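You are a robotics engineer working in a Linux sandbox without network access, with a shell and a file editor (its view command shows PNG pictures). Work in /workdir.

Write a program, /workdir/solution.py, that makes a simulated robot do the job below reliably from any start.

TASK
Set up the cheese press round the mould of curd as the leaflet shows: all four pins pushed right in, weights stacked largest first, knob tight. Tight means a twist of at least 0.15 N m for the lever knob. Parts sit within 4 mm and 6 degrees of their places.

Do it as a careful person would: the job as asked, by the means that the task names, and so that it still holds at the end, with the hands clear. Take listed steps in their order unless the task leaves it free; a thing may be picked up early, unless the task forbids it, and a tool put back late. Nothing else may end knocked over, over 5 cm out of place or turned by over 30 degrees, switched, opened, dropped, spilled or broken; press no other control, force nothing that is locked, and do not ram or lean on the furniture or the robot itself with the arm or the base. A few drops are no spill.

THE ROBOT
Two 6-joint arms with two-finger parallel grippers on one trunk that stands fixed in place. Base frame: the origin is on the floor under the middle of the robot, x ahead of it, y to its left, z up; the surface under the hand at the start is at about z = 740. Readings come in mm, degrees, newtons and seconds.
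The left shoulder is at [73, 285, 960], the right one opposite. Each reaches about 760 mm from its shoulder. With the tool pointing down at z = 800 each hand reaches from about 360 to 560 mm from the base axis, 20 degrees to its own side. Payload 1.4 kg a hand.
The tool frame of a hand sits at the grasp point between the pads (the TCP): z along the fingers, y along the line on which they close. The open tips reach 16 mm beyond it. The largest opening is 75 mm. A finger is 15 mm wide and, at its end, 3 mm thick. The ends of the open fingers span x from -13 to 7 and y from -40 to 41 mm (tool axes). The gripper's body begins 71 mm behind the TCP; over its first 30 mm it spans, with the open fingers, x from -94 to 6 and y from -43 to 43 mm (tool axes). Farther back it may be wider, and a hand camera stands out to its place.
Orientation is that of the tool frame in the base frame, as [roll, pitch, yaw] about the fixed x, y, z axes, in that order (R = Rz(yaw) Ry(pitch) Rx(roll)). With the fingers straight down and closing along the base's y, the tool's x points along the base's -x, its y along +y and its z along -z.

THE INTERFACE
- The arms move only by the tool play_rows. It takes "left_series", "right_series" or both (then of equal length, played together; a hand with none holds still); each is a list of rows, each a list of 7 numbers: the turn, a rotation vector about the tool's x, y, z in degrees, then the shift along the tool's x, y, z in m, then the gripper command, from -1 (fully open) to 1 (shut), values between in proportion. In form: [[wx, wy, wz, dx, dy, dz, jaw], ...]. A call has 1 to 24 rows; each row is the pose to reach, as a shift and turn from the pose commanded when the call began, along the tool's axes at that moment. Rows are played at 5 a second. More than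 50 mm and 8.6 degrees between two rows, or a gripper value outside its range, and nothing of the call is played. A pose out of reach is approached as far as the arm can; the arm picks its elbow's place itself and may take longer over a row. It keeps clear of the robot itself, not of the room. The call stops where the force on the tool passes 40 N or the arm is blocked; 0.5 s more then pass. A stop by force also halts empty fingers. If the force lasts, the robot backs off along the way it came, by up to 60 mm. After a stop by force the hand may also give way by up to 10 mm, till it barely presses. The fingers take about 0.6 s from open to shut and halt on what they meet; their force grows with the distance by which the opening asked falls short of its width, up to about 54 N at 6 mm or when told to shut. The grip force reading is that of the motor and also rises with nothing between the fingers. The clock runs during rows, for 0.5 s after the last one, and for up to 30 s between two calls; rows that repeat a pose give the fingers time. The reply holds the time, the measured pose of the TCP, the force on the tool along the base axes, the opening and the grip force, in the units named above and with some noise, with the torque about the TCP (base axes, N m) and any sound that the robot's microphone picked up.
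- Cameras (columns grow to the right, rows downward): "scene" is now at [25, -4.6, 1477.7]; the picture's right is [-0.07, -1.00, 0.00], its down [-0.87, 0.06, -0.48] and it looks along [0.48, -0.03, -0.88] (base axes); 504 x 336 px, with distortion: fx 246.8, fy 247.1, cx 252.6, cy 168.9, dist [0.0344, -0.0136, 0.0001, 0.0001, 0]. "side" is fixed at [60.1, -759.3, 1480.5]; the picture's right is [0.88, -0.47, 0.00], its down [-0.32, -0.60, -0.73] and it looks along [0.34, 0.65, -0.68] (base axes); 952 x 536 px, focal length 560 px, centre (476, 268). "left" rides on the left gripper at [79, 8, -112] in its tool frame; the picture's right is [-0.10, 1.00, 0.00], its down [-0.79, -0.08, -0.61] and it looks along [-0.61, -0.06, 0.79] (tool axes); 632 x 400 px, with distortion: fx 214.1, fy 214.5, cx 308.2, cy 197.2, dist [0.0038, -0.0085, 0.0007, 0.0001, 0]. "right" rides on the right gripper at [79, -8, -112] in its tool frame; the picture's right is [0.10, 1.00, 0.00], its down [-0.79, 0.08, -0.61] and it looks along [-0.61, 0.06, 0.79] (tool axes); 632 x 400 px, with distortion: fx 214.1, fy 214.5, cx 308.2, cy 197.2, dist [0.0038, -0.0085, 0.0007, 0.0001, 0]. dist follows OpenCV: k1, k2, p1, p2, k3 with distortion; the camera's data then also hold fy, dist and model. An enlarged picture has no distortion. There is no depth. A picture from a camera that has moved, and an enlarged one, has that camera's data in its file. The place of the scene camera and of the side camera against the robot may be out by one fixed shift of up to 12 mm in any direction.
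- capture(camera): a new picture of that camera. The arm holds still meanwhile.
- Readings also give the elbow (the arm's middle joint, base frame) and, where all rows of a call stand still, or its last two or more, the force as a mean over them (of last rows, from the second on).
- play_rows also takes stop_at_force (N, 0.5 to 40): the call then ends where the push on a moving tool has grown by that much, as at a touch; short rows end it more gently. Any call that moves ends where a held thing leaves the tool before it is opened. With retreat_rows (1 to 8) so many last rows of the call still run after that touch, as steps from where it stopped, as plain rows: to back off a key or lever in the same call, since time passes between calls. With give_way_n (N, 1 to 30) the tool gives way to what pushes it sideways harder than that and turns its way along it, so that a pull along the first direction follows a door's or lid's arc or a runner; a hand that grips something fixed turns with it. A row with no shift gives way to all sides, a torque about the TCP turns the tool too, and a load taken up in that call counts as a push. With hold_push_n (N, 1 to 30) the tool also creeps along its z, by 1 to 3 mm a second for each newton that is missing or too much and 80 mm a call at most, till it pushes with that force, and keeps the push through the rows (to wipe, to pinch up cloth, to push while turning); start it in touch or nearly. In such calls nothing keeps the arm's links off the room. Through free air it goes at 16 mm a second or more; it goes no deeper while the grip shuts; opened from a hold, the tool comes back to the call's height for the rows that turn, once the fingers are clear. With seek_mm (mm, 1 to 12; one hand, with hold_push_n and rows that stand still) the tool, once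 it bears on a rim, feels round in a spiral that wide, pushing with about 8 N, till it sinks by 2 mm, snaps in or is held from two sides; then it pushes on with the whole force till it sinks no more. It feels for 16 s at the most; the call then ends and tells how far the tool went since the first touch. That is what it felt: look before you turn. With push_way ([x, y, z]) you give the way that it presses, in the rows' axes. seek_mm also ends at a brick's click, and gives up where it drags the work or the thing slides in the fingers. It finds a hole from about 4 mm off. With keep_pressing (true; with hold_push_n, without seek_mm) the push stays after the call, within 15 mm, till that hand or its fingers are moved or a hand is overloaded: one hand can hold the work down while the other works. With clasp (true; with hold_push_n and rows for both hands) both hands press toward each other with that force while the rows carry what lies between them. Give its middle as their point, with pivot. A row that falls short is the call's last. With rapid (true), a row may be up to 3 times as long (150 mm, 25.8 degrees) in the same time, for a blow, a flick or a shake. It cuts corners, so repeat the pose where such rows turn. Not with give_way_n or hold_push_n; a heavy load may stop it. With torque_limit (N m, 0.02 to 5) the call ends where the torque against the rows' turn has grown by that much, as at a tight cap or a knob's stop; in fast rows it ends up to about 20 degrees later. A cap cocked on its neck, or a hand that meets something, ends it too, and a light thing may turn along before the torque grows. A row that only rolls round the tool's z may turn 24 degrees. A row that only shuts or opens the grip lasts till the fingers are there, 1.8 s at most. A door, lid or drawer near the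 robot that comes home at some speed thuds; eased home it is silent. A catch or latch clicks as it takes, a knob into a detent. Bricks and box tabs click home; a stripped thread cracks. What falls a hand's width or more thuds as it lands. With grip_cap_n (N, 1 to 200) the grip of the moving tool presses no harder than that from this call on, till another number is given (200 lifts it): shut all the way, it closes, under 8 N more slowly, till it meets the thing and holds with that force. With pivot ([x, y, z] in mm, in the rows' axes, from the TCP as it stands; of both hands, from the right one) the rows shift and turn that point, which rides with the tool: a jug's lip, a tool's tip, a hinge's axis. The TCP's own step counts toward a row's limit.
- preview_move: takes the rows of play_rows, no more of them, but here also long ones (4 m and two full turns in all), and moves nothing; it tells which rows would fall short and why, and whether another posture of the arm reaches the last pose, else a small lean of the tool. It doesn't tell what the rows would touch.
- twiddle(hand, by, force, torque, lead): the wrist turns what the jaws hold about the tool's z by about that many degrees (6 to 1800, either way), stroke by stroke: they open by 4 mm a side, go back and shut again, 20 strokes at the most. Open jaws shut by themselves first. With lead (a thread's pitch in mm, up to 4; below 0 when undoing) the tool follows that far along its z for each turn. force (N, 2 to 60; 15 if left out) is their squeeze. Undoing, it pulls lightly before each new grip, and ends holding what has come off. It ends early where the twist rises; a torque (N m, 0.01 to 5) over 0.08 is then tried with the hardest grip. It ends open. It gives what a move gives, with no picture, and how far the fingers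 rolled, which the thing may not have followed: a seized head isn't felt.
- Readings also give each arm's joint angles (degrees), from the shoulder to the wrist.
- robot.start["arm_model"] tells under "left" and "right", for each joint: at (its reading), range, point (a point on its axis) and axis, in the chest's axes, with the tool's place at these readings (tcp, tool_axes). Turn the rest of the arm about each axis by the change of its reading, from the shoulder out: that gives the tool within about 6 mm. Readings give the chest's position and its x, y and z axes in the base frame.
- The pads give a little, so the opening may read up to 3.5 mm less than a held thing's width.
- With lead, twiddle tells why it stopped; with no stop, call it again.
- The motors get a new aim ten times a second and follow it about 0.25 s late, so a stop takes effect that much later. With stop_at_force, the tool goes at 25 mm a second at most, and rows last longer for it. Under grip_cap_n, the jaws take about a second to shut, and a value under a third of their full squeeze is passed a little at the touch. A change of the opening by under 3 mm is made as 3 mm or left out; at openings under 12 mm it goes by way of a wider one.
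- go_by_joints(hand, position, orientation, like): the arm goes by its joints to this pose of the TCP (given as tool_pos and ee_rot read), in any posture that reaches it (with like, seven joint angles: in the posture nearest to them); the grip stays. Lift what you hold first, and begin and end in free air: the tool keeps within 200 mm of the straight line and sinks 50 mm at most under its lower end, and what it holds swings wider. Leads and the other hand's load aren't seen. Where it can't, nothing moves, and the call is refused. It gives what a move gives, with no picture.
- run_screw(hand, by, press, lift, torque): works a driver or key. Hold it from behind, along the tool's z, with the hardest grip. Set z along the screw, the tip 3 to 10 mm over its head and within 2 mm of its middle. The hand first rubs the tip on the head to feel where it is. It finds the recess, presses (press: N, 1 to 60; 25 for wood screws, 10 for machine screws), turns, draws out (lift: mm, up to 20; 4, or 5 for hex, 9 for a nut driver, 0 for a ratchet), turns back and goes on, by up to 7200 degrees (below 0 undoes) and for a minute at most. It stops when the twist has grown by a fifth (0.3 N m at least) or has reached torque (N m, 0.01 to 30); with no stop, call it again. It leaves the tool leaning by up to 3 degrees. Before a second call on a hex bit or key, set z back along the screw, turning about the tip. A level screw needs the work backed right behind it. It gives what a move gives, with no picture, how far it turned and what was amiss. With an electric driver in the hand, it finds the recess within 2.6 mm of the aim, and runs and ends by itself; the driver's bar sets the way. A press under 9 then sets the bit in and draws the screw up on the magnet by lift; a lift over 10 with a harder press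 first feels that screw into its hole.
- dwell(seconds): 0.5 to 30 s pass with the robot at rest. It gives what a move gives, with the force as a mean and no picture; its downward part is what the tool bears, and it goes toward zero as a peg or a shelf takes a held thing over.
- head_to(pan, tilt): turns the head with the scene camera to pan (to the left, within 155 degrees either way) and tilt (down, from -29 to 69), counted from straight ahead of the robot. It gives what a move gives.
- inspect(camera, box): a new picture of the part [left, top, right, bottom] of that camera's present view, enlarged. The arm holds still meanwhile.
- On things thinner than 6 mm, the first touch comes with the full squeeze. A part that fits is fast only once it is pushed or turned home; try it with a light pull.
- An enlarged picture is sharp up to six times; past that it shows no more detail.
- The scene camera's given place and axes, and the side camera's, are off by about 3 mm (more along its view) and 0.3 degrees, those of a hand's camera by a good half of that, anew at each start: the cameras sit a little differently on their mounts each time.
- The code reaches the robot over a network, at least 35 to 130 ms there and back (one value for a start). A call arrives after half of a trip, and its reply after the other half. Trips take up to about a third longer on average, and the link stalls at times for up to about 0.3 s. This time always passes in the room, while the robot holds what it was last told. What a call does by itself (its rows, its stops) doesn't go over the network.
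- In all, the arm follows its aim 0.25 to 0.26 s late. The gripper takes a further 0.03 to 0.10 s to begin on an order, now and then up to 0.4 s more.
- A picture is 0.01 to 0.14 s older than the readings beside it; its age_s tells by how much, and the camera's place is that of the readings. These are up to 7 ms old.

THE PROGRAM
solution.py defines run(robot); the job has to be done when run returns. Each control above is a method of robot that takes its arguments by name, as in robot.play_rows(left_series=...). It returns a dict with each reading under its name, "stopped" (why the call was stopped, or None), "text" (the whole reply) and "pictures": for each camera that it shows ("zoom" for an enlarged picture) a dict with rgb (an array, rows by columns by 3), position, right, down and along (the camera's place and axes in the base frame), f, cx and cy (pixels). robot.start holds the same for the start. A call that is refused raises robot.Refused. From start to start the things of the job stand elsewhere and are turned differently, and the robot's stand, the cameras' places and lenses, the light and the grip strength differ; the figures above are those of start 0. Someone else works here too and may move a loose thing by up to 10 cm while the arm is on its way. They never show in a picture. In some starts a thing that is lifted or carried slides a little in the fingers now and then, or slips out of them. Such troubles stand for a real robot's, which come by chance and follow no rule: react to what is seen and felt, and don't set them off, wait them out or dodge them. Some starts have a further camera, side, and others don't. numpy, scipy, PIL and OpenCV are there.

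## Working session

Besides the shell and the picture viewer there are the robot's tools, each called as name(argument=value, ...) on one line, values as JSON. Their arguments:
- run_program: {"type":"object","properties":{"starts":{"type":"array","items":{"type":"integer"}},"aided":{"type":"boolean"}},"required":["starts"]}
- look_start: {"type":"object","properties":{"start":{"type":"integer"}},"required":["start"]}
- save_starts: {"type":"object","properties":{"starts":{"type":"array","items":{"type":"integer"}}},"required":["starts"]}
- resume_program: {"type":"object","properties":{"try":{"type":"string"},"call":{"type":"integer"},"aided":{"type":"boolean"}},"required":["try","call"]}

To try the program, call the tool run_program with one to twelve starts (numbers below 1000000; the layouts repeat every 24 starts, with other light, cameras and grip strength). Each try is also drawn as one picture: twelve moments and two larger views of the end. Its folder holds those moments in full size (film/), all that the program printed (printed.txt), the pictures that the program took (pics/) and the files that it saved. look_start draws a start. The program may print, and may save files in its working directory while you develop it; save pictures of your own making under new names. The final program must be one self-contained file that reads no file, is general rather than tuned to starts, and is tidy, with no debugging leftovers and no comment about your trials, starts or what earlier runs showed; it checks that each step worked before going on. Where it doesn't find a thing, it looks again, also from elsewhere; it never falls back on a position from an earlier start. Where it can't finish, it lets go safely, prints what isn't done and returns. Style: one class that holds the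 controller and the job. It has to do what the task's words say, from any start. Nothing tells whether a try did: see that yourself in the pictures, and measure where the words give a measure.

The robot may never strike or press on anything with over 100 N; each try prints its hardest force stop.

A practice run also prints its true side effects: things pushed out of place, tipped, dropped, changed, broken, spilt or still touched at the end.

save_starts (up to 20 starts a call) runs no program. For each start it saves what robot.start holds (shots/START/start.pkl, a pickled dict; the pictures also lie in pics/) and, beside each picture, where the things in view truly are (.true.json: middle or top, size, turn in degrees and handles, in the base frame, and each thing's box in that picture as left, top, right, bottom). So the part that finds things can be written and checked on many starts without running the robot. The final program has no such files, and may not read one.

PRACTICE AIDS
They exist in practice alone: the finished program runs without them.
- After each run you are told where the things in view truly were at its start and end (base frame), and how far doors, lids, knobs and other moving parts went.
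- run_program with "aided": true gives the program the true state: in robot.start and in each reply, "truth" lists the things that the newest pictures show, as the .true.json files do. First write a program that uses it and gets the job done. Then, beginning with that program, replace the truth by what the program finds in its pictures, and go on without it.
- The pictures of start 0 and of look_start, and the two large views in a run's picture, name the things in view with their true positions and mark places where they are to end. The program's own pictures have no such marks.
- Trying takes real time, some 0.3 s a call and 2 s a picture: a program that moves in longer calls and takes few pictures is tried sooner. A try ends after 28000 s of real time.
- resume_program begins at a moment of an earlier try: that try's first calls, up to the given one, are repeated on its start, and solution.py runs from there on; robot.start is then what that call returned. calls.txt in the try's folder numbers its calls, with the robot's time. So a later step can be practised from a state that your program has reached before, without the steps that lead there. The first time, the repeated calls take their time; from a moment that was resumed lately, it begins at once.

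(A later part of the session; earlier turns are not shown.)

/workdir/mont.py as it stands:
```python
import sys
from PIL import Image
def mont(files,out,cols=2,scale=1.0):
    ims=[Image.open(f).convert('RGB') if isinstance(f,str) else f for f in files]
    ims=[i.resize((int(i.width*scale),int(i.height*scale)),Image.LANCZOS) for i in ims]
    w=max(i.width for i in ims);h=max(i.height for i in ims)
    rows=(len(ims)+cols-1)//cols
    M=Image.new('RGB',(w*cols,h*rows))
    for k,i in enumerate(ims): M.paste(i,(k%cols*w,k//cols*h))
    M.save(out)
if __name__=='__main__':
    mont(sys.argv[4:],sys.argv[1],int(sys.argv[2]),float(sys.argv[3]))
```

```bash
cd /workdir && ls && wc -l src/*.py lib.py && cat solution.py | tail -90
```

```text
S.pkl
S2.pkl
an1.py
dims.py
kin.py
lib.py
meas.py
mont.py
pics
res.pkl
runs
shots
solution.py
src
start0
t1.py
t2.py
t3.py
t4.py
t5.py
t6.py
truths.txt
v
  228 src/a_geom.py
   72 src/b_parts.py
  190 src/c_vision.py
   77 src/d_arm.py
   33 lib.py
  600 total
    return arm


def angles_for(arm, tools):
    """The joint angles that give tool poses; not numbers where a pose is too far off."""
    tools = np.asarray(tools)
    wrist = tools[..., :3, 3] - tools[..., :3, :3] @ arm.tip - arm.base
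    swing = np.arctan2(wrist[..., 1], wrist[..., 0])
    out = np.stack([np.cos(swing), np.sin(swing), 0 * swing], -1)
    across, ahead = np.cross(Z, out), tools[..., :3, 2]
    pitch = np.arctan2((ahead * out).sum(-1), ahead[..., 2]) % (2 * np.pi)
    yaw = np.arcsin(np.clip((ahead * across).sum(-1), -1, 1))
    under = out * np.cos(pitch)[..., None] - Z * np.sin(pitch)[..., None]
    roll = np.arctan2(-(under * tools[..., :3, 1]).sum(-1), (under * tools[..., :3, 0]).sum(-1))
    offset, upper, fore, link = arm.links
    far = np.hypot(wrist[..., 0], wrist[..., 1]) - offset - link * np.sin(pitch)
    high = wrist[..., 2] - link * np.cos(pitch)
    cosine = (far ** 2 + high ** 2 - upper ** 2 - fore ** 2) / (2 * upper * fore)
    elbow = np.arccos(np.where(np.abs(cosine) <= 1, cosine, np.nan))
    lean = np.arctan2(far, high) - np.arctan2(fore * np.sin(elbow), upper + fore * np.cos(elbow))
    return np.degrees(np.stack([swing, lean, elbow, pitch - lean - elbow, yaw, roll], -1))


def chain(arm, angles):
    """The tool poses at joint angles, with a point on each joint's axis and that axis."""
    q = np.radians(angles)[..., None]
    out = np.cos(q[..., 0, :]) * X + np.sin(q[..., 0, :]) * Y
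    across, points = np.cross(Z, out), [arm.base + 0 * out, arm.base + arm.links[0] * out]
    for k in (1, 2, 3):
        pitch = q[..., 1:k + 1, :].sum(-2)
        link = np.sin(pitch) * out + np.cos(pitch) * Z
        points.append(points[-1] + arm.links[k] * link)
    under = np.cross(across, link)
    ahead = np.cos(q[..., 4, :]) * link + np.sin(q[..., 4, :]) * across
    x_axis = np.cos(q[..., 5, :]) * under + np.sin(q[..., 5, :]) * np.cross(ahead, under)
    tools = np.zeros(out.shape[:-1] + (4, 4))
    tools[..., :3, :3] = np.stack([x_axis, np.cross(ahead, x_axis), ahead], -1)
    tools[..., :3, 3], tools[..., 3, 3] = points[-1] + tools[..., :3, :3] @ arm.tip, 1
    return tools, np.stack([*points, points[-1]], -2), np.stack([Z + 0 * out, across, across, across, -under, ahead], -2)


def tool_at(arm, angles):
    return chain(arm, angles)[0]


def joint_rates(arm, angles):
    """The tool's turn and shift for a degree of each joint (6 by 6)."""
    tool, points, axes = chain(arm, angles)
    return np.r_[axes.T, np.radians(np.cross(axes, tool[:3, 3] - points)).T]


def leeway(arm, angles):
    """How far the joint that is nearest to a limit is from it."""
    return np.nan_to_num(np.minimum(angles - arm.limits[:, 0], arm.limits[:, 1] - angles), nan=-99).min(-1)


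def aim(position, heading, tilt):
    """A tool pose with its jaws level, its fingers tilted from straight down toward the heading."""
    return pose(position, turn(Z * heading) @ turn(-Y * tilt) @ np.diag([-1.0, 1.0, -1.0]))
import pickle
def read_pose(r,h): return pose(r[h+'_tool_pos'],Rotation.from_euler('xyz',r[h+'_ee_rot'],degrees=True).as_matrix())
def run(robot):
    h='right'; r=robot.start
    a=make_arm(h,r['arm_model'][h],np.array(r['chest position']))
    S=Record(cmd=read_pose(r,h),r=r); log=[]
    def play(qs,tag,pic=True):
        P=[tool_at(a,q) for q in qs]
        rows=[[*turn_of(inverse(S.cmd)@p),*((inverse(S.cmd)@p)[:3,3]/1000),-1] for p in P]
        S.r=robot.play_rows(right_series=rows); S.cmd=P[-1]
        p=None
        if pic:
            S.r=robot.dwell(seconds=.5)
            p=robot.capture(camera=h)['pictures'][h]
        log.append((tag,qs[-1],{k:v for k,v in S.r.items() if k!='pictures'},p))
    robot.go_by_joints(hand='left',position=[130,490,1000],orientation=[180,0,-110])
    q0=angles_for(a,aim([400,-160,930],25,35)); qa=angles_for(a,S.cmd)
    play([qa+(q0-qa)*k/12 for k in range(1,13)],'go',False)
    d=np.array([.3,1.45,1.1,1.1,.75,.7]); b=np.array([0,-.25,-.1,-.15,0,0]); s=np.array([1,1,-1,1,1,1])
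    for sg in(1,-1):
      for rep in range(3):
        play([q0+b-sg*s*(d+2)]*3+[q0+b+sg*s*(d-k) for k in(1.2,.6,0,0,0)],'approach%d'%sg)
      for f in(.5,0,-.5,-.8,0): play([q0+b+sg*s*d*f]*2,'lean%.1f'%(f*sg))
    play([q0+b-s*(d+2)]*3+[q0+b+s*(d-k) for k in(1.2,.6,0,0,0)],'approach')
    for k in range(1,13): play([q0+b+s*(d+.1*k)]*2,'creep')
    for amp in(.8,.5):
      for rep in range(3):
        q1=q0+np.random.uniform(-.5,.5,6)
        play([q1+b+s*d]*3,'away',False)
        play([q0+b+s*(d+amp*(1-k/9))*(-1)**k for k in range(12)]+[q0+b]*2,'dither%.1f'%amp)
    pickle.dump((log,a,q0),open('log.pkl','wb'))
```

```bash
cd /workdir && cat src/a_geom.py src/b_parts.py
```

```text
"""Sets up a lever cheese press with two soft arms.

The parts are known by their shapes. Their outlines are fitted to the pictures of the head's camera to lay
out the table, and to those of the hands' cameras to tell where a hand and what it holds truly are.
Lengths are in mm, poses are 4 x 4 matrices in the base frame, angles are in degrees unless said otherwise.
"""
import itertools
from types import SimpleNamespace as Record

import cv2
import numpy as np
from scipy.spatial import ConvexHull
from scipy.spatial.transform import Rotation

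X, Y, Z = np.eye(3)
TABLE = 740.0


# ---------------------------------------------------------------------------------------------- poses

def unit(v):
    return v / (np.linalg.norm(v, axis=-1, keepdims=True) + 1e-12)


def turn(vector):
    """The matrix of a rotation vector given in degrees."""
    return cv2.Rodrigues(np.radians(np.asarray(vector, float)))[0]


def turn_of(matrix):
    return Rotation.from_matrix(matrix[:3, :3]).as_rotvec(degrees=True)


def pose(position=(0, 0, 0), rotation=None):
    result = np.eye(4)
    result[:3, 3] = position
    if rotation is not None:
        result[:3, :3] = rotation
    return result


def upright(position, yaw=0.0):
    return pose(position, turn(Z * yaw))


def inverse(a):
    return pose(-a[:3, :3].T @ a[:3, 3], a[:3, :3].T)


def carry(a, points):
    return np.asarray(points, float) @ a[:3, :3].T + a[:3, 3]


def shifted(a, by):
    return pose(a[:3, 3] + by, a[:3, :3])


def about(centre, vector):
    """The motion that turns by a rotation vector about a point."""
    rotation = turn(vector)
    return pose(centre - rotation @ centre, rotation)


def between(a, b, share):
    return pose(a[:3, 3] + share * (b[:3, 3] - a[:3, 3]), turn(share * turn_of(b @ inverse(a))) @ a[:3, :3])


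def apart(a, b):
    """The distance and the angle between two poses."""
    return np.linalg.norm(a[:3, 3] - b[:3, 3]), np.linalg.norm(turn_of(a @ inverse(b)))


def bearing(vector):
    return np.degrees(np.arctan2(vector[1], vector[0]))


def wrap(angle, period=360.0):
    return (angle + period / 2) % period - period / 2


def angle_between(a, b):
    return np.degrees(np.arccos(np.clip(unit(a) @ unit(b), -1, 1)))


# --------------------------------------------------------------------------------------------- shapes

COLOURS = dict(table=(105, 135, 175), room=(190, 182, 170), wood=(195, 150, 95), brown=(140, 78, 62),
               white=(200, 195, 195), steel=(160, 165, 180), curd=(175, 160, 115), black=(48, 50, 58),
               red=(180, 50, 60), green=(50, 125, 80), yellow=(205, 185, 75))
COLOUR = {name: index for index, name in enumerate(COLOURS)}


def hull(corners, colour="black"):
    planes = np.unique(ConvexHull(corners).equations.round(6), axis=0)
    return Record(planes=planes, corners=np.asarray(corners, float), colour=COLOUR[colour], straight=False)


def block(x, y, z, colour="black", rounded=0.0):
    """A box by its spans; a single number is a width about zero."""
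    spans = [sorted(s) if np.ndim(s) else [-s / 2, s / 2] for s in (x, y, z)]
    planes = np.array([[*(sign * axis), -sign * span[sign > 0]]
                       for axis, span in zip(np.eye(3), spans) for sign in (-1, 1)])
    return Record(planes=planes, corners=np.array(list(itertools.product(*spans)), float), spans=spans,
                  colour=COLOUR[colour], straight=True, rounded=rounded)


def rod(radius, span, colour="black", at=(0, 0, 0), axis=Z, rounded=(0, 0)):
    """A cylinder along an axis through a point; the rims of its two ends may be rounded."""
    side = Y if axis[0] else X
    frame = pose(at, np.c_[side, np.cross(axis, side), axis])
    corners = carry(frame, list(itertools.product((-radius, radius), (-radius, radius), span)))
    return Record(planes=None, radius=radius, span=span, frame=frame, back=inverse(frame), rounded=rounded,
                  corners=corners, colour=COLOUR[colour])


def piece_distance(piece, points):
    if piece.planes is not None:
        over = points @ piece.planes[:, :3].T + piece.planes[:, 3]
        if not piece.straight:
            return over.max(1)
    else:
        local = carry(piece.back, points)
        over = np.c_[np.hypot(local[:, 0], local[:, 1]) - piece.radius,
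                     np.maximum(piece.span[0] - local[:, 2], local[:, 2] - piece.span[1])]
    return np.linalg.norm(np.maximum(over, 0), axis=1) + np.minimum(over.max(1), 0)


def distance(form, points):
    """The signed distance of points from a shape, in the shape's own axes."""
    result = np.min([piece_distance(piece, points) for piece in form.pieces], axis=0)
    for cut in form.cuts:
        result = np.maximum(result, -piece_distance(cut, points))
    return result


def piece_crossing(piece, origin, rays):
    """Where rays enter and leave a convex piece; they miss it where entering comes later."""
    if piece.planes is not None:
        rate = rays @ piece.planes[:, :3].T + 1e-12
        at = -(piece.planes[:, :3] @ origin + piece.planes[:, 3]) / rate
        return np.where(rate < 0, at, -np.inf).max(1), np.where(rate > 0, at, np.inf).min(1)
    start, way = carry(piece.back, origin), rays @ piece.frame[:3, :3] + 1e-12
    square, along = (way[:, :2] ** 2).sum(1), way[:, :2] @ start[:2]
    gap = along ** 2 - square * (start[:2] @ start[:2] - piece.radius ** 2)
    root = np.sqrt(np.maximum(gap, 0))
    ends = (np.array(piece.span)[:, None] - start[2]) / way[:, 2]
    enter, leave = np.maximum((-along - root) / square, ends.min(0)), np.minimum((root - along) / square, ends.max(0))
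    return np.where(gap > 0, enter, np.inf), leave


def cast(things, origin, rays):
    """How far each unit ray goes, and the colour that it meets."""
    reach = np.where(rays[:, 2] < -0.05, (TABLE - origin[2]) / np.minimum(rays[:, 2], -0.05), 1e4)
    colour = np.where(reach < 1e4, COLOUR["table"], COLOUR["room"])
    reach = np.full(len(rays), 1e4)
    for thing in things:
        form, start, way = thing.form, carry(inverse(thing.pose), origin), rays @ thing.pose[:3, :3]
        near = np.flatnonzero(np.linalg.norm(np.cross(way, form.centre - start), axis=1) < form.radius)
        if not len(near):
            continue
        way = way[near]
        gaps = [piece_crossing(cut, start, way) for cut in form.cuts]
        for piece in form.pieces:
            enter, leave = piece_crossing(piece, start, way)
            for gap_in, gap_out in gaps:
                enter = np.where((gap_in <= enter) & (enter < gap_out), gap_out, enter)
            first = (enter < leave) & (enter > 0) & (enter < reach[near])
            reach[near[first]], colour[near[first]] = enter[first], piece.colour
    return reach, colour


def steps(low, high, spacing):
    count = max(1, round((high - low) / spacing))
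    return low + (np.arange(count) + 0.5) * (high - low) / count


def piece_edges(piece, spacing):
    """Points on a piece's edges, each with the edge's direction, its two faces' normals and its rounding."""
    rows = []
    if piece.planes is None:
        axes = piece.frame[:3, :3]
        for end, rounded, face in zip(piece.span, piece.rounded, (-Z, Z)):
            for angle in steps(0, 2 * np.pi, min(spacing / piece.radius, 0.3)):
                out = np.array([np.cos(angle), np.sin(angle), 0])
                rows.append(np.r_[carry(piece.frame, out * piece.radius + Z * end), axes @ np.cross(Z, out),
                                  axes @ out, axes @ face, rounded])
    elif piece.straight:
        for k in range(3):
            i, j = (k + 1) % 3, (k + 2) % 3
            for a, b, along in itertools.product((0, 1), (0, 1), steps(*piece.spans[k], spacing)):
                rows.append(np.r_[np.roll([along, piece.spans[i][a], piece.spans[j][b]], k), np.roll(X, k),
                                  np.roll(X, i) * (2 * a - 1), np.roll(X, j) * (2 * b - 1), piece.rounded])
    return np.array(rows, float).reshape(-1, 13)


def shape(pieces, cuts=(), rims=(), spacing=1.5):
    """A solid made of pieces less cuts, with points along its true edges; rims add only their edges."""
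    form = Record(pieces=list(pieces), cuts=list(cuts), spacing=spacing)
    corners = np.vstack([piece.corners for piece in pieces])
    form.low, form.high = corners.min(0), corners.max(0)
    form.centre, form.radius = (form.low + form.high) / 2, np.linalg.norm(form.high - form.low) / 2
    rows = np.vstack([piece_edges(piece, spacing) for piece in [*pieces, *cuts, *rims]])
    filled = sum(distance(form, rows[:, :3] + 0.2 * (i * rows[:, 6:9] + j * rows[:, 9:12])) < 0
                 for i in (-1, 1) for j in (-1, 1))
    rows[filled != 1, 12] = 0
    form.edges = rows[filled % 2 == 1]
    return form


def outline(form, eye):
    """A shape's edges as seen from the eye: points as if sharp, points as rounded, and directions."""
    sharp, tangent, rounded = form.edges[:, :3], form.edges[:, 3:6], form.edges[:, 12:]
    corner = form.edges[:, 6:9] + form.edges[:, 9:12]
    grazing = unit(np.cross(sharp - eye, tangent))
    lean = (grazing * corner).sum(1, keepdims=True)
    bulge = np.where(np.abs(lean) > 1, grazing * np.sign(lean), unit(corner))
    rows = [np.c_[sharp, sharp + rounded * (bulge - corner), tangent]]
    for piece in form.pieces:
        if piece.planes is None:
            local, axes = carry(piece.back, eye), piece.frame[:3, :3]
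            spread = np.arccos(min(piece.radius / (np.hypot(*local[:2]) + 1e-9), 1))
            heights = steps(piece.span[0] + piece.rounded[0], piece.span[1] - piece.rounded[1], form.spacing)
            for angle in np.arctan2(local[1], local[0]) + np.array([-spread, spread]):
                out = np.array([np.cos(angle), np.sin(angle), 0])
                line = carry(piece.frame, out * piece.radius + np.outer(heights, Z))
                line = line[np.abs(distance(form, line + 0.2 * axes @ out) - 0.2) < 0.1]
                rows.append(np.c_[line, line, np.tile(axes[:, 2], (len(line), 1))])
    return np.split(np.vstack(rows), 3, axis=1)


# ---------------------------------------------------------------------------------------------- parts
# Each part has its origin in the middle of its underside. The frame's x runs toward the long end of its base,
# and its front, where the pins go in, faces its -y. A pin has its origin in its middle, and x toward its tip.

BASE_TOP, SHOULDER, POST_TOP = 26.0, 134.0, 220.0
POSTS, AXIS = (-115.0, 55.0), -30.0
HOLES = ((POSTS[0], 157.0), (POSTS[1], 157.0), (POSTS[0], 188.3), (POSTS[1], 207.0))
PIVOT, SPINDLE, LEVER_HEIGHT = -93.6, 141.4, 19.0
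WEIGHTS = dict(black=28.0, red=25.0, green=22.0, yellow=19.0)


def frame_shape():
    pieces, cuts, rims = [block(320, 150, (0, BASE_TOP), "wood", 1.0)], [], []
    for x, floor in zip(POSTS, (178, 167.5)):
        span = (x - 12, x + 12)
        pieces += [block(span, 42, (BASE_TOP, SHOULDER), "wood", 1.0), block(span, 30, (SHOULDER, floor), "wood")]
        pieces += [block(span, (9 * side, 15 * side), (floor, POST_TOP), "wood") for side in (-1, 1)]
    pieces += [rod(4, (BASE_TOP, 35), "brown", (AXIS + i, j, 0), rounded=(0, 2)) for i in (-45, 45) for j in (-45, 45)]
    for x, z in HOLES:
        cuts.append(rod(4.6, (-30, 30), at=(x, 0, z), axis=Y))
        rims += [rod(4.6, (-half, half), at=(x, 0, z), axis=Y) for half in (9, 15)]
    return shape(pieces, cuts, rims, spacing=2.0)


def cup_shape(radius, height, floor, colour):
    return shape([rod(radius, (0, height), colour)], [rod(radius - 3.1, (floor, 99))], [rod(radius - 3.1, (-9, height))])


def bar_shape():
    holes = [[rod(10.6, z)] + [block((x - 12.6, x + 12.6), 31.2, z) for x in (-85, 85)] for z in ((-9, 30), (0, 18))]
    return shape([block(220, 50, (0, 18), "brown")], *holes)


def lever_shape():
    beam, end = (0, LEVER_HEIGHT), (SPINDLE, 0, 0)
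    return shape([block((-157.5, -106.5), 30, (0, 35.6), "brown", 1.0), block((-106.5, SPINDLE), 16, beam, "brown", 0.4),
                  block((-80.7, -72.7), 26, beam, "brown", 0.4), rod(16, beam, "brown", end),
                  rod(5, (LEVER_HEIGHT, 68), "steel", end), rod(3.8, (68, 82), "steel", end, rounded=(0, 0.7))],
                 *[[rod(4.6, (-half, half), at=(PIVOT, 0, 9.3), axis=Y)] for half in (20, 8)])


def knob_shape():
    lobes = [rod(5.1, (17, 29), at=turn(Z * angle) @ X * 11.7, rounded=(1, 1)) for angle in range(0, 360, 60)]
    return shape([rod(8.7, (0, 17)), rod(14, (17, 29), rounded=(1, 1)), *lobes], spacing=1.0)


SHAPES = dict(
    frame=frame_shape(), bar=bar_shape(), lever=lever_shape(), knob=knob_shape(),
    pan=cup_shape(58, 20, 3.5, "steel"), mould=cup_shape(42, 70, 41.5, "white"),
    follower=shape([rod(38, (0, 10), "wood", rounded=(1.8, 1.8)), rod(17, (10, 42), "wood")],
                   [rod(10.6, (34, 99))], [rod(10.6, (-9, 42))]),
    plunger=shape([rod(10, (0, 74), "wood", rounded=(1.2, 1.2))]),
    pin=shape([rod(8, (-35, -21.3), "steel", axis=X, rounded=(0.7, 0.5)),
               rod(4, (-21.3, 35), "steel", axis=X, rounded=(0, 2.8))], spacing=1.0),
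    rack=shape([block((-21.2, 32.2), 166, (0, 4), "wood")]),
    **{name: shape([rod(radius, (0, 12), name)], [rod(5.5, (-9, 20))], [rod(5.5, (0, 12))], spacing=1.0)
       for name, radius in WEIGHTS.items()})


def finger_pieces(side, opening):
    """A finger in tool axes, from its cross-sections: z, least x, most x and thickness."""
    sections = ((16, -4, 6, 2.5), (-8, -16, 6, 7.5), (-38, -38, 6, 20), (-62, -84, 6, 27))
    rings = [[(x, side * (opening / 2 + y), z) for x in (low, high) for y in (0, thick)]
             for z, low, high, thick in sections]
    return [hull(near + far) for near, far in zip(rings, rings[1:])]


def hand_shape(opening):
    return shape([*finger_pieces(1, opening), *finger_pieces(-1, opening), block((-94, 6), 86, (-101, -71)),
                  block((-94, 6), opening + 54, (-74, -62))], spacing=50)
```

```bash
cd /workdir && cat src/c_vision.py src/d_arm.py lib.py
```

```text
# --------------------------------------------------------------------------------------------- vision

FEATURES = np.array([[0.25, 0.25, 0.25], [0.7, 0.0, -0.7], [-0.5, 1.0, -0.5]])


def contrast_table():
    """For each pair of colours, the way in which the features must change from one to the other, if known."""
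    values = np.log(np.array(list(COLOURS.values()), float)) @ FEATURES.T
    change = values[None] - values[:, None]
    dark = np.arange(len(values)) == COLOUR["black"]
    change[..., 0] *= np.where(dark[None] | dark[:, None], 1.0, 0.15)
    return np.where(np.linalg.norm(change, axis=-1, keepdims=True) > 0.3, unit(change), 0.0)


CONTRAST = contrast_table()


def make_view(picture):
    rgb = picture["rgb"].astype(np.float32)
    axes = Rotation.from_matrix(np.c_[picture["right"], picture["down"], picture["along"]]).as_matrix()
    return Record(pose=pose(picture["position"], axes), rgb=rgb, size=np.array(rgb.shape[1::-1]), slopes={},
                  focal=np.array([picture["f"], picture.get("fy", picture["f"])]),
                  middle=np.array([picture["cx"], picture["cy"]]) - 0.5, bend=picture.get("dist", np.zeros(5)))


def project(view, points):
    """Pixels and depths of points."""
    local = carry(inverse(view.pose), points)
    flat = np.clip(local[..., :2] / np.maximum(local[..., 2:], 1.0), -2, 2)
    square = (flat ** 2).sum(-1, keepdims=True)
    flat = flat * (1 + view.bend[0] * square + view.bend[1] * square ** 2) \
        + 2 * flat * (flat @ view.bend[[3, 2]])[..., None] + square * view.bend[[3, 2]]
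    return flat * view.focal + view.middle, local[..., 2]


def slopes(view, blur):
    """The picture's slopes along its columns and rows, in features and relative to its brightness."""
    if blur not in view.slopes:
        smooth = cv2.GaussianBlur(view.rgb, (0, 0), blur)
        level = cv2.GaussianBlur(view.rgb.mean(2), (0, 0), 2.5 * blur)[..., None] + 25
        features = smooth @ FEATURES.T.astype(np.float32)
        view.slopes[blur] = [cv2.Sobel(features, cv2.CV_32F, *way) * (blur + 0.5) * 0.3 / level
                             for way in ((1, 0), (0, 1))]
    return view.slopes[blur]


def response(view, edges, pixels, blur):
    """How strongly the picture shows each edge at each of its pixels (edges by trials by 2)."""
    grid = pixels.astype(np.float32)
    across, down = [cv2.remap(image, grid, None, cv2.INTER_LINEAR) for image in slopes(view, blur)]
    change = across * edges.normal[:, None, :1] + down * edges.normal[:, None, 1:]
    along = down * edges.normal[:, None, :1] - across * edges.normal[:, None, 1:]
    known = edges.contrast.any(1)[:, None]
    strength = np.where(known, (change * edges.contrast[:, None]).sum(2), 0.7 * np.linalg.norm(change, axis=2))
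    return np.maximum(strength - 0.5 * np.linalg.norm(along, axis=2), 0)


def visible_edges(view, things, screens, gap=3.0):
    """Points on the things' edges that the view should show, about gap pixels apart."""
    eye, rows = view.pose[:3, 3], []
    for index, thing in enumerate(things):
        sharp, own, tangents = outline(thing.form, carry(inverse(thing.pose), eye))
        points, ways = carry(thing.pose, sharp), tangents @ thing.pose[:3, :3].T
        pixels, depth = project(view, points)
        length = np.linalg.norm(project(view, points + ways * thing.form.spacing)[0] - pixels, axis=1)
        keep = (depth > 20) & (pixels > 3).all(1) & (pixels < view.size - 4).all(1)
        keep &= (np.arange(len(own)) * 0.618 % 1 < length / gap) & (length * depth > 0.2 * view.focal[0])
        rows.append(np.c_[own, tangents, points, ways, depth, np.full(len(own), index)][keep])
    rows = np.vstack(rows)
    sight = rows[:, 6:9] - eye
    span = np.linalg.norm(sight, axis=1)
    aside = unit(np.cross(sight, rows[:, 9:12])) * (1.2 * rows[:, 12:13] / view.focal[0])
    reach, colour = cast([*things, *screens], eye, unit(np.vstack([sight, sight - aside, sight + aside])))
    reach, colour = reach.reshape(3, -1), colour.reshape(3, -1)
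    keep = (reach[0] > span - 1.5 - 2.5 * np.sqrt(np.linalg.norm(aside, axis=1))) & (reach.min(0) > span - 15)
    edges = Record(own=rows[keep, :3], tangent=rows[keep, 3:6], owner=rows[keep, 13].astype(int),
                   contrast=CONTRAST[colour[1, keep], colour[2, keep]])
    place_edges(view, things, edges)
    return edges


def place_edges(view, things, edges):
    poses = np.array([thing.pose for thing in things])[edges.owner]
    edges.point = np.einsum("nij,nj->ni", poses[:, :3, :3], edges.own) + poses[:, :3, 3]
    ways = np.einsum("nij,nj->ni", poses[:, :3, :3], edges.tangent)
    edges.pixel, edges.depth = project(view, edges.point)
    along = unit(project(view, edges.point + 0.3 * ways)[0] - edges.pixel)
    edges.normal = np.c_[-along[:, 1], along[:, 0]]


def freedom(members, centre, turns, shifts, axes=np.eye(3)):
    """Lets things or views move together; turns and shifts say how far that is likely, about or along each axis."""
    spread = np.diag(np.r_[np.broadcast_to(turns, 3), np.broadcast_to(shifts, 3)].astype(float))
    return Record(members=members, centre=np.array(centre, float),
                  modes=np.kron(np.eye(2), axes) @ spread[:, spread.any(0)])


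def pixel_rates(view, things, edges, freedoms):
    """How the edges' pixels move with each mode of each freedom (edges by 2 by modes)."""
    local = carry(inverse(view.pose), edges.point)
    lens = np.zeros((len(local), 2, 3))
    lens[:, 0, 0], lens[:, 1, 1], lens[:, :, 2] = 1, 1, -local[:, :2] / local[:, 2:]
    lens = lens * (view.focal / local[:, 2:])[..., None] @ view.pose[:3, :3].T
    blocks = []
    for free in freedoms:
        moves = np.array([any(item is member for member in free.members) for item in [*things, view]], float)
        arm = (edges.point - free.centre)[:, None]
        motion = np.cross(np.radians(free.modes[:3].T)[None], arm) + free.modes[3:].T
        blocks.append(lens @ motion.transpose(0, 2, 1) * (moves[edges.owner] - moves[-1])[:, None, None])
    return np.concatenate(blocks, axis=2)


def apply_step(freedoms, step):
    for free in freedoms:
        twist, step = free.modes @ step[:free.modes.shape[1]], step[free.modes.shape[1]:]
        motion = shifted(about(free.centre, twist[:3]), twist[3:])
        for member in free.members:
            member.pose = motion @ member.pose


def rough_step(view, things, screens, freedoms):
    """The move within the freedoms that lays the edges best on the picture, by ever narrower random trials."""
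    edges = visible_edges(view, things, screens, gap=6.0)
    size = sum(free.modes.shape[1] for free in freedoms)
    if len(edges.owner) < 8:
        return np.zeros(size)
    keep = np.arange(len(edges.owner)) * 0.382 % 1 < 260 / len(edges.owner)
    edges = Record(**{name: values[keep] for name, values in vars(edges).items()})
    rates = pixel_rates(view, things, edges, freedoms).astype(np.float32)
    power, ways = np.linalg.eigh(np.einsum("nai,naj->ij", rates, rates) / len(rates))
    rng, trials = np.random.default_rng(0), np.zeros((1, size))
    for blur, count, reach in ((3.0, 1500, np.inf), (3.0, 500, 4.0), (1.5, 500, 2.5), (1.5, 400, 1.2)):
        spread = ways * np.minimum(reach / np.sqrt(np.maximum(power, 1e-9)), 1.2 if reach == np.inf else 0.5)
        fresh = trials[rng.integers(len(trials), size=count)] + rng.normal(size=(count, size)) @ spread.T
        trials = np.vstack([trials, fresh])
        strength = response(view, edges, edges.pixel[:, None] + (rates @ trials.T).transpose(0, 2, 1), blur)
        score = (strength / (strength + 0.1)).mean(0) - 0.002 * (trials ** 2).sum(1)
        trials = trials[np.argsort(-score)[:12]]
    return trials[0]


def edge_peaks(view, edges, width):
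    """The four likeliest places of each edge along its normal, with their weights."""
    offsets = np.arange(-width, width + 0.1, 0.5)
    strength = response(view, edges, edges.pixel[:, None] + offsets[:, None] * edges.normal[:, None], 0.7)
    before, here, after = strength[:, :-2], strength[:, 1:-1], strength[:, 2:]
    weight = np.where((here > before) & (here >= after) & (here > 0.02), here ** 2 / (here ** 2 + 0.005), 0)
    place = offsets[1:-1] + 0.25 * (after - before) / np.maximum(2 * here - before - after, 1e-6)
    best = np.argsort(-weight, axis=1)[:, :4]
    return np.take_along_axis(place, best, 1), np.take_along_axis(weight, best, 1)


def fit(views, things, freedoms, screens=(), rough=False, widths=(8, 4, 2.5)):
    """Moves things and views within their freedoms till the edges lie on the pictures.

    Gives each thing the number of its edge points in view and the share of them that the pictures bear out,
    and returns the covariance of the modes.
    """
    size = sum(free.modes.shape[1] for free in freedoms)
    total, firmness = np.zeros(size), np.eye(size)
    if rough:
        total = rough_step(views[0], things, screens, freedoms)
        apply_step(freedoms, total)
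    for width in widths:
        seen = [(view, visible_edges(view, things, screens)) for view in views]
        seen = [(view, edges) for view, edges in seen if len(edges.owner)]
        if not seen:
            for thing in things:
                thing.seen, thing.support = 0, 0.0
            return firmness
        rates = np.vstack([np.einsum("na,nai->ni", edges.normal, pixel_rates(view, things, edges, freedoms))
                           for view, edges in seen])
        place, weight = map(np.vstack, zip(*[edge_peaks(view, edges, width) for view, edges in seen]))
        step = np.zeros(size)
        for spread in np.geomspace(width / 2, max(width / 6, 0.6), 10):
            miss = place - (rates @ step)[:, None]
            share = weight * np.exp(-0.5 * (miss / spread) ** 2)
            share /= (share.sum(1, keepdims=True) + 0.15) * 4 * spread ** 2
            firmness = rates.T @ (rates * share.sum(1, keepdims=True)) + np.eye(size)
            step += np.linalg.solve(firmness, rates.T @ (share * miss).sum(1) - total - step)
        apply_step(freedoms, step)
        total += step
    owner = np.concatenate([edges.owner for _, edges in seen])
    borne = (weight * (np.abs(place - (rates @ step)[:, None]) < 1.0)).max(1)
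    for index, thing in enumerate(things):
        thing.seen = int((owner == index).sum())
        thing.support = borne[owner == index].sum() / max(thing.seen, 1)
    return np.linalg.inv(firmness)


# ----------------------------------------------------------------------------------------------- arms
# An arm's angles here: bearing, upper arm from upright, elbow, wrist pitch, wrist yaw, and roll.

def make_arm(name, model, chest):
    """An arm's dimensions and joint limits, from the robot's own model of it."""
    point, axis = np.array(model["point"]) + chest, np.array(model["axis"])
    tool = pose(np.array(model["tcp"]) + chest, Rotation.from_matrix(np.transpose(model["tool_axes"])).as_matrix())
    wrist = point[6] + axis[6] * ((point[5] - point[6]) @ axis[6])
    arm = Record(name=name, side=1 if name == "left" else -1, base=np.r_[point[0, :2], point[1, 2]],
                 links=np.r_[np.hypot(*(point[1] - point[0])[:2]),
                             np.linalg.norm(np.diff([point[1], point[3], point[4], wrist], axis=0), axis=1)],
                 tip=-carry(inverse(tool), wrist) * [1, 0, 1])
    ranges = np.array(model["range"])
    pitches = ranges[[1, 3, 4]] + (angles_for(arm, tool)[1:4] - np.array(model["at"])[[1, 3, 4]])[:, None]
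    arm.limits = np.vstack([[-120, 120], pitches, ranges[5:] - ranges[5:].mean(1, keepdims=True)])
    arm.limits[2, 0] = 12.0
    return arm


def angles_for(arm, tools):
    """The joint angles that give tool poses; not numbers where a pose is too far off."""
    tools = np.asarray(tools)
    wrist = tools[..., :3, 3] - tools[..., :3, :3] @ arm.tip - arm.base
    swing = np.arctan2(wrist[..., 1], wrist[..., 0])
    out = np.stack([np.cos(swing), np.sin(swing), 0 * swing], -1)
    across, ahead = np.cross(Z, out), tools[..., :3, 2]
    pitch = np.arctan2((ahead * out).sum(-1), ahead[..., 2]) % (2 * np.pi)
    yaw = np.arcsin(np.clip((ahead * across).sum(-1), -1, 1))
    under = out * np.cos(pitch)[..., None] - Z * np.sin(pitch)[..., None]
    roll = np.arctan2(-(under * tools[..., :3, 1]).sum(-1), (under * tools[..., :3, 0]).sum(-1))
    offset, upper, fore, link = arm.links
    far = np.hypot(wrist[..., 0], wrist[..., 1]) - offset - link * np.sin(pitch)
    high = wrist[..., 2] - link * np.cos(pitch)
    cosine = (far ** 2 + high ** 2 - upper ** 2 - fore ** 2) / (2 * upper * fore)
    elbow = np.arccos(np.where(np.abs(cosine) <= 1, cosine, np.nan))
    lean = np.arctan2(far, high) - np.arctan2(fore * np.sin(elbow), upper + fore * np.cos(elbow))
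    return np.degrees(np.stack([swing, lean, elbow, pitch - lean - elbow, yaw, roll], -1))


def chain(arm, angles):
    """The tool poses at joint angles, with a point on each joint's axis and that axis."""
    q = np.radians(angles)[..., None]
    out = np.cos(q[..., 0, :]) * X + np.sin(q[..., 0, :]) * Y
    across, points = np.cross(Z, out), [arm.base + 0 * out, arm.base + arm.links[0] * out]
    for k in (1, 2, 3):
        pitch = q[..., 1:k + 1, :].sum(-2)
        link = np.sin(pitch) * out + np.cos(pitch) * Z
        points.append(points[-1] + arm.links[k] * link)
    under = np.cross(across, link)
    ahead = np.cos(q[..., 4, :]) * link + np.sin(q[..., 4, :]) * across
    x_axis = np.cos(q[..., 5, :]) * under + np.sin(q[..., 5, :]) * np.cross(ahead, under)
    tools = np.zeros(out.shape[:-1] + (4, 4))
    tools[..., :3, :3] = np.stack([x_axis, np.cross(ahead, x_axis), ahead], -1)
    tools[..., :3, 3], tools[..., 3, 3] = points[-1] + tools[..., :3, :3] @ arm.tip, 1
    return tools, np.stack([*points, points[-1]], -2), np.stack([Z + 0 * out, across, across, across, -under, ahead], -2)


def tool_at(arm, angles):
    return chain(arm, angles)[0]


def joint_rates(arm, angles):
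    """The tool's turn and shift for a degree of each joint (6 by 6)."""
    tool, points, axes = chain(arm, angles)
    return np.r_[axes.T, np.radians(np.cross(axes, tool[:3, 3] - points)).T]


def leeway(arm, angles):
    """How far the joint that is nearest to a limit is from it."""
    return np.nan_to_num(np.minimum(angles - arm.limits[:, 0], arm.limits[:, 1] - angles), nan=-99).min(-1)


def aim(position, heading, tilt):
    """A tool pose with its jaws level, its fingers tilted from straight down toward the heading."""
    return pose(position, turn(Z * heading) @ turn(-Y * tilt) @ np.diag([-1.0, 1.0, -1.0]))
import glob,pickle,sys,os,json
for _f in ('a_geom','b_parts','c_vision','d_arm'): exec(open('/workdir/src/%s.py'%_f).read())
from PIL import Image
from mont import mont
np.set_printoptions(precision=2,suppress=True,linewidth=200)
def draw(view,things,screens=(),k=2,crop=None,gap=2.5):
    im=cv2.resize(np.clip(view.rgb,0,255).astype(np.uint8),None,fx=k,fy=k,interpolation=cv2.INTER_CUBIC)
    e=visible_edges(view,things,screens,gap=gap)
    for p,c in zip(e.pixel,e.contrast):
        q=np.round((p+.5)*k-.5).astype(int); im[q[1]:q[1]+1+(k>2),q[0]:q[0]+1+(k>2)]=(0,255,0) if c.any() else (255,0,255)
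    if crop is not None: im=im[int(crop[1]*k):int(crop[3]*k),int(crop[0]*k):int(crop[2]*k)]
    return Image.fromarray(im)
NAMES={'press frame':'frame','whey pan':'pan','cheese mould':'mould','follower disc':'follower','guide bar':'bar','plunger rod':'plunger','press lever':'lever','steel pin':'pin','black weight':'black','red weight':'red','green weight':'green','yellow weight':'yellow','lever knob':'knob'}
def truth(s):
    T={}
    for f in sorted(glob.glob(f'/workdir/shots/{s%24}/pics/*.true.json')):
        for t in json.load(open(f))['things']: T[(t['name'],tuple(t['centre']))]=t
    return list(T.values())
def true_things(T):
    out=[]
    for t in T:
        n=NAMES[t['name']];c=np.array(t['centre'])
        out.append(Record(name=n,form=SHAPES[n],pose=upright(c,t['yaw']+90) if n=='pin' else upright([c[0],c[1],740],t['yaw'])))
    pins=[t for t in out if t.name=='pin']
    if len(pins)==4: out.append(Record(name='rack',form=SHAPES['rack'],pose=pose(np.mean([p.pose[:3,3] for p in pins],0)*[1,1,0]+Z*740,pins[0].pose[:3,:3])))
    return out
def read_pose(r,h): return pose(r[h+'_tool_pos'],Rotation.from_euler('xyz',r[h+'_ee_rot'],degrees=True).as_matrix())
def wire(im,view,thing,k=1,col=(0,255,0)):
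    im=np.array(im)
    for pc in thing.form.pieces:
        px=(project(view,carry(thing.pose,pc.corners))[0]+.5)*k-.5
        cv2.polylines(im,[(cv2.convexHull(px.astype(np.float32))*16).astype(np.int32)],True,col,1,cv2.LINE_AA,4)
    return Image.fromarray(im)
```

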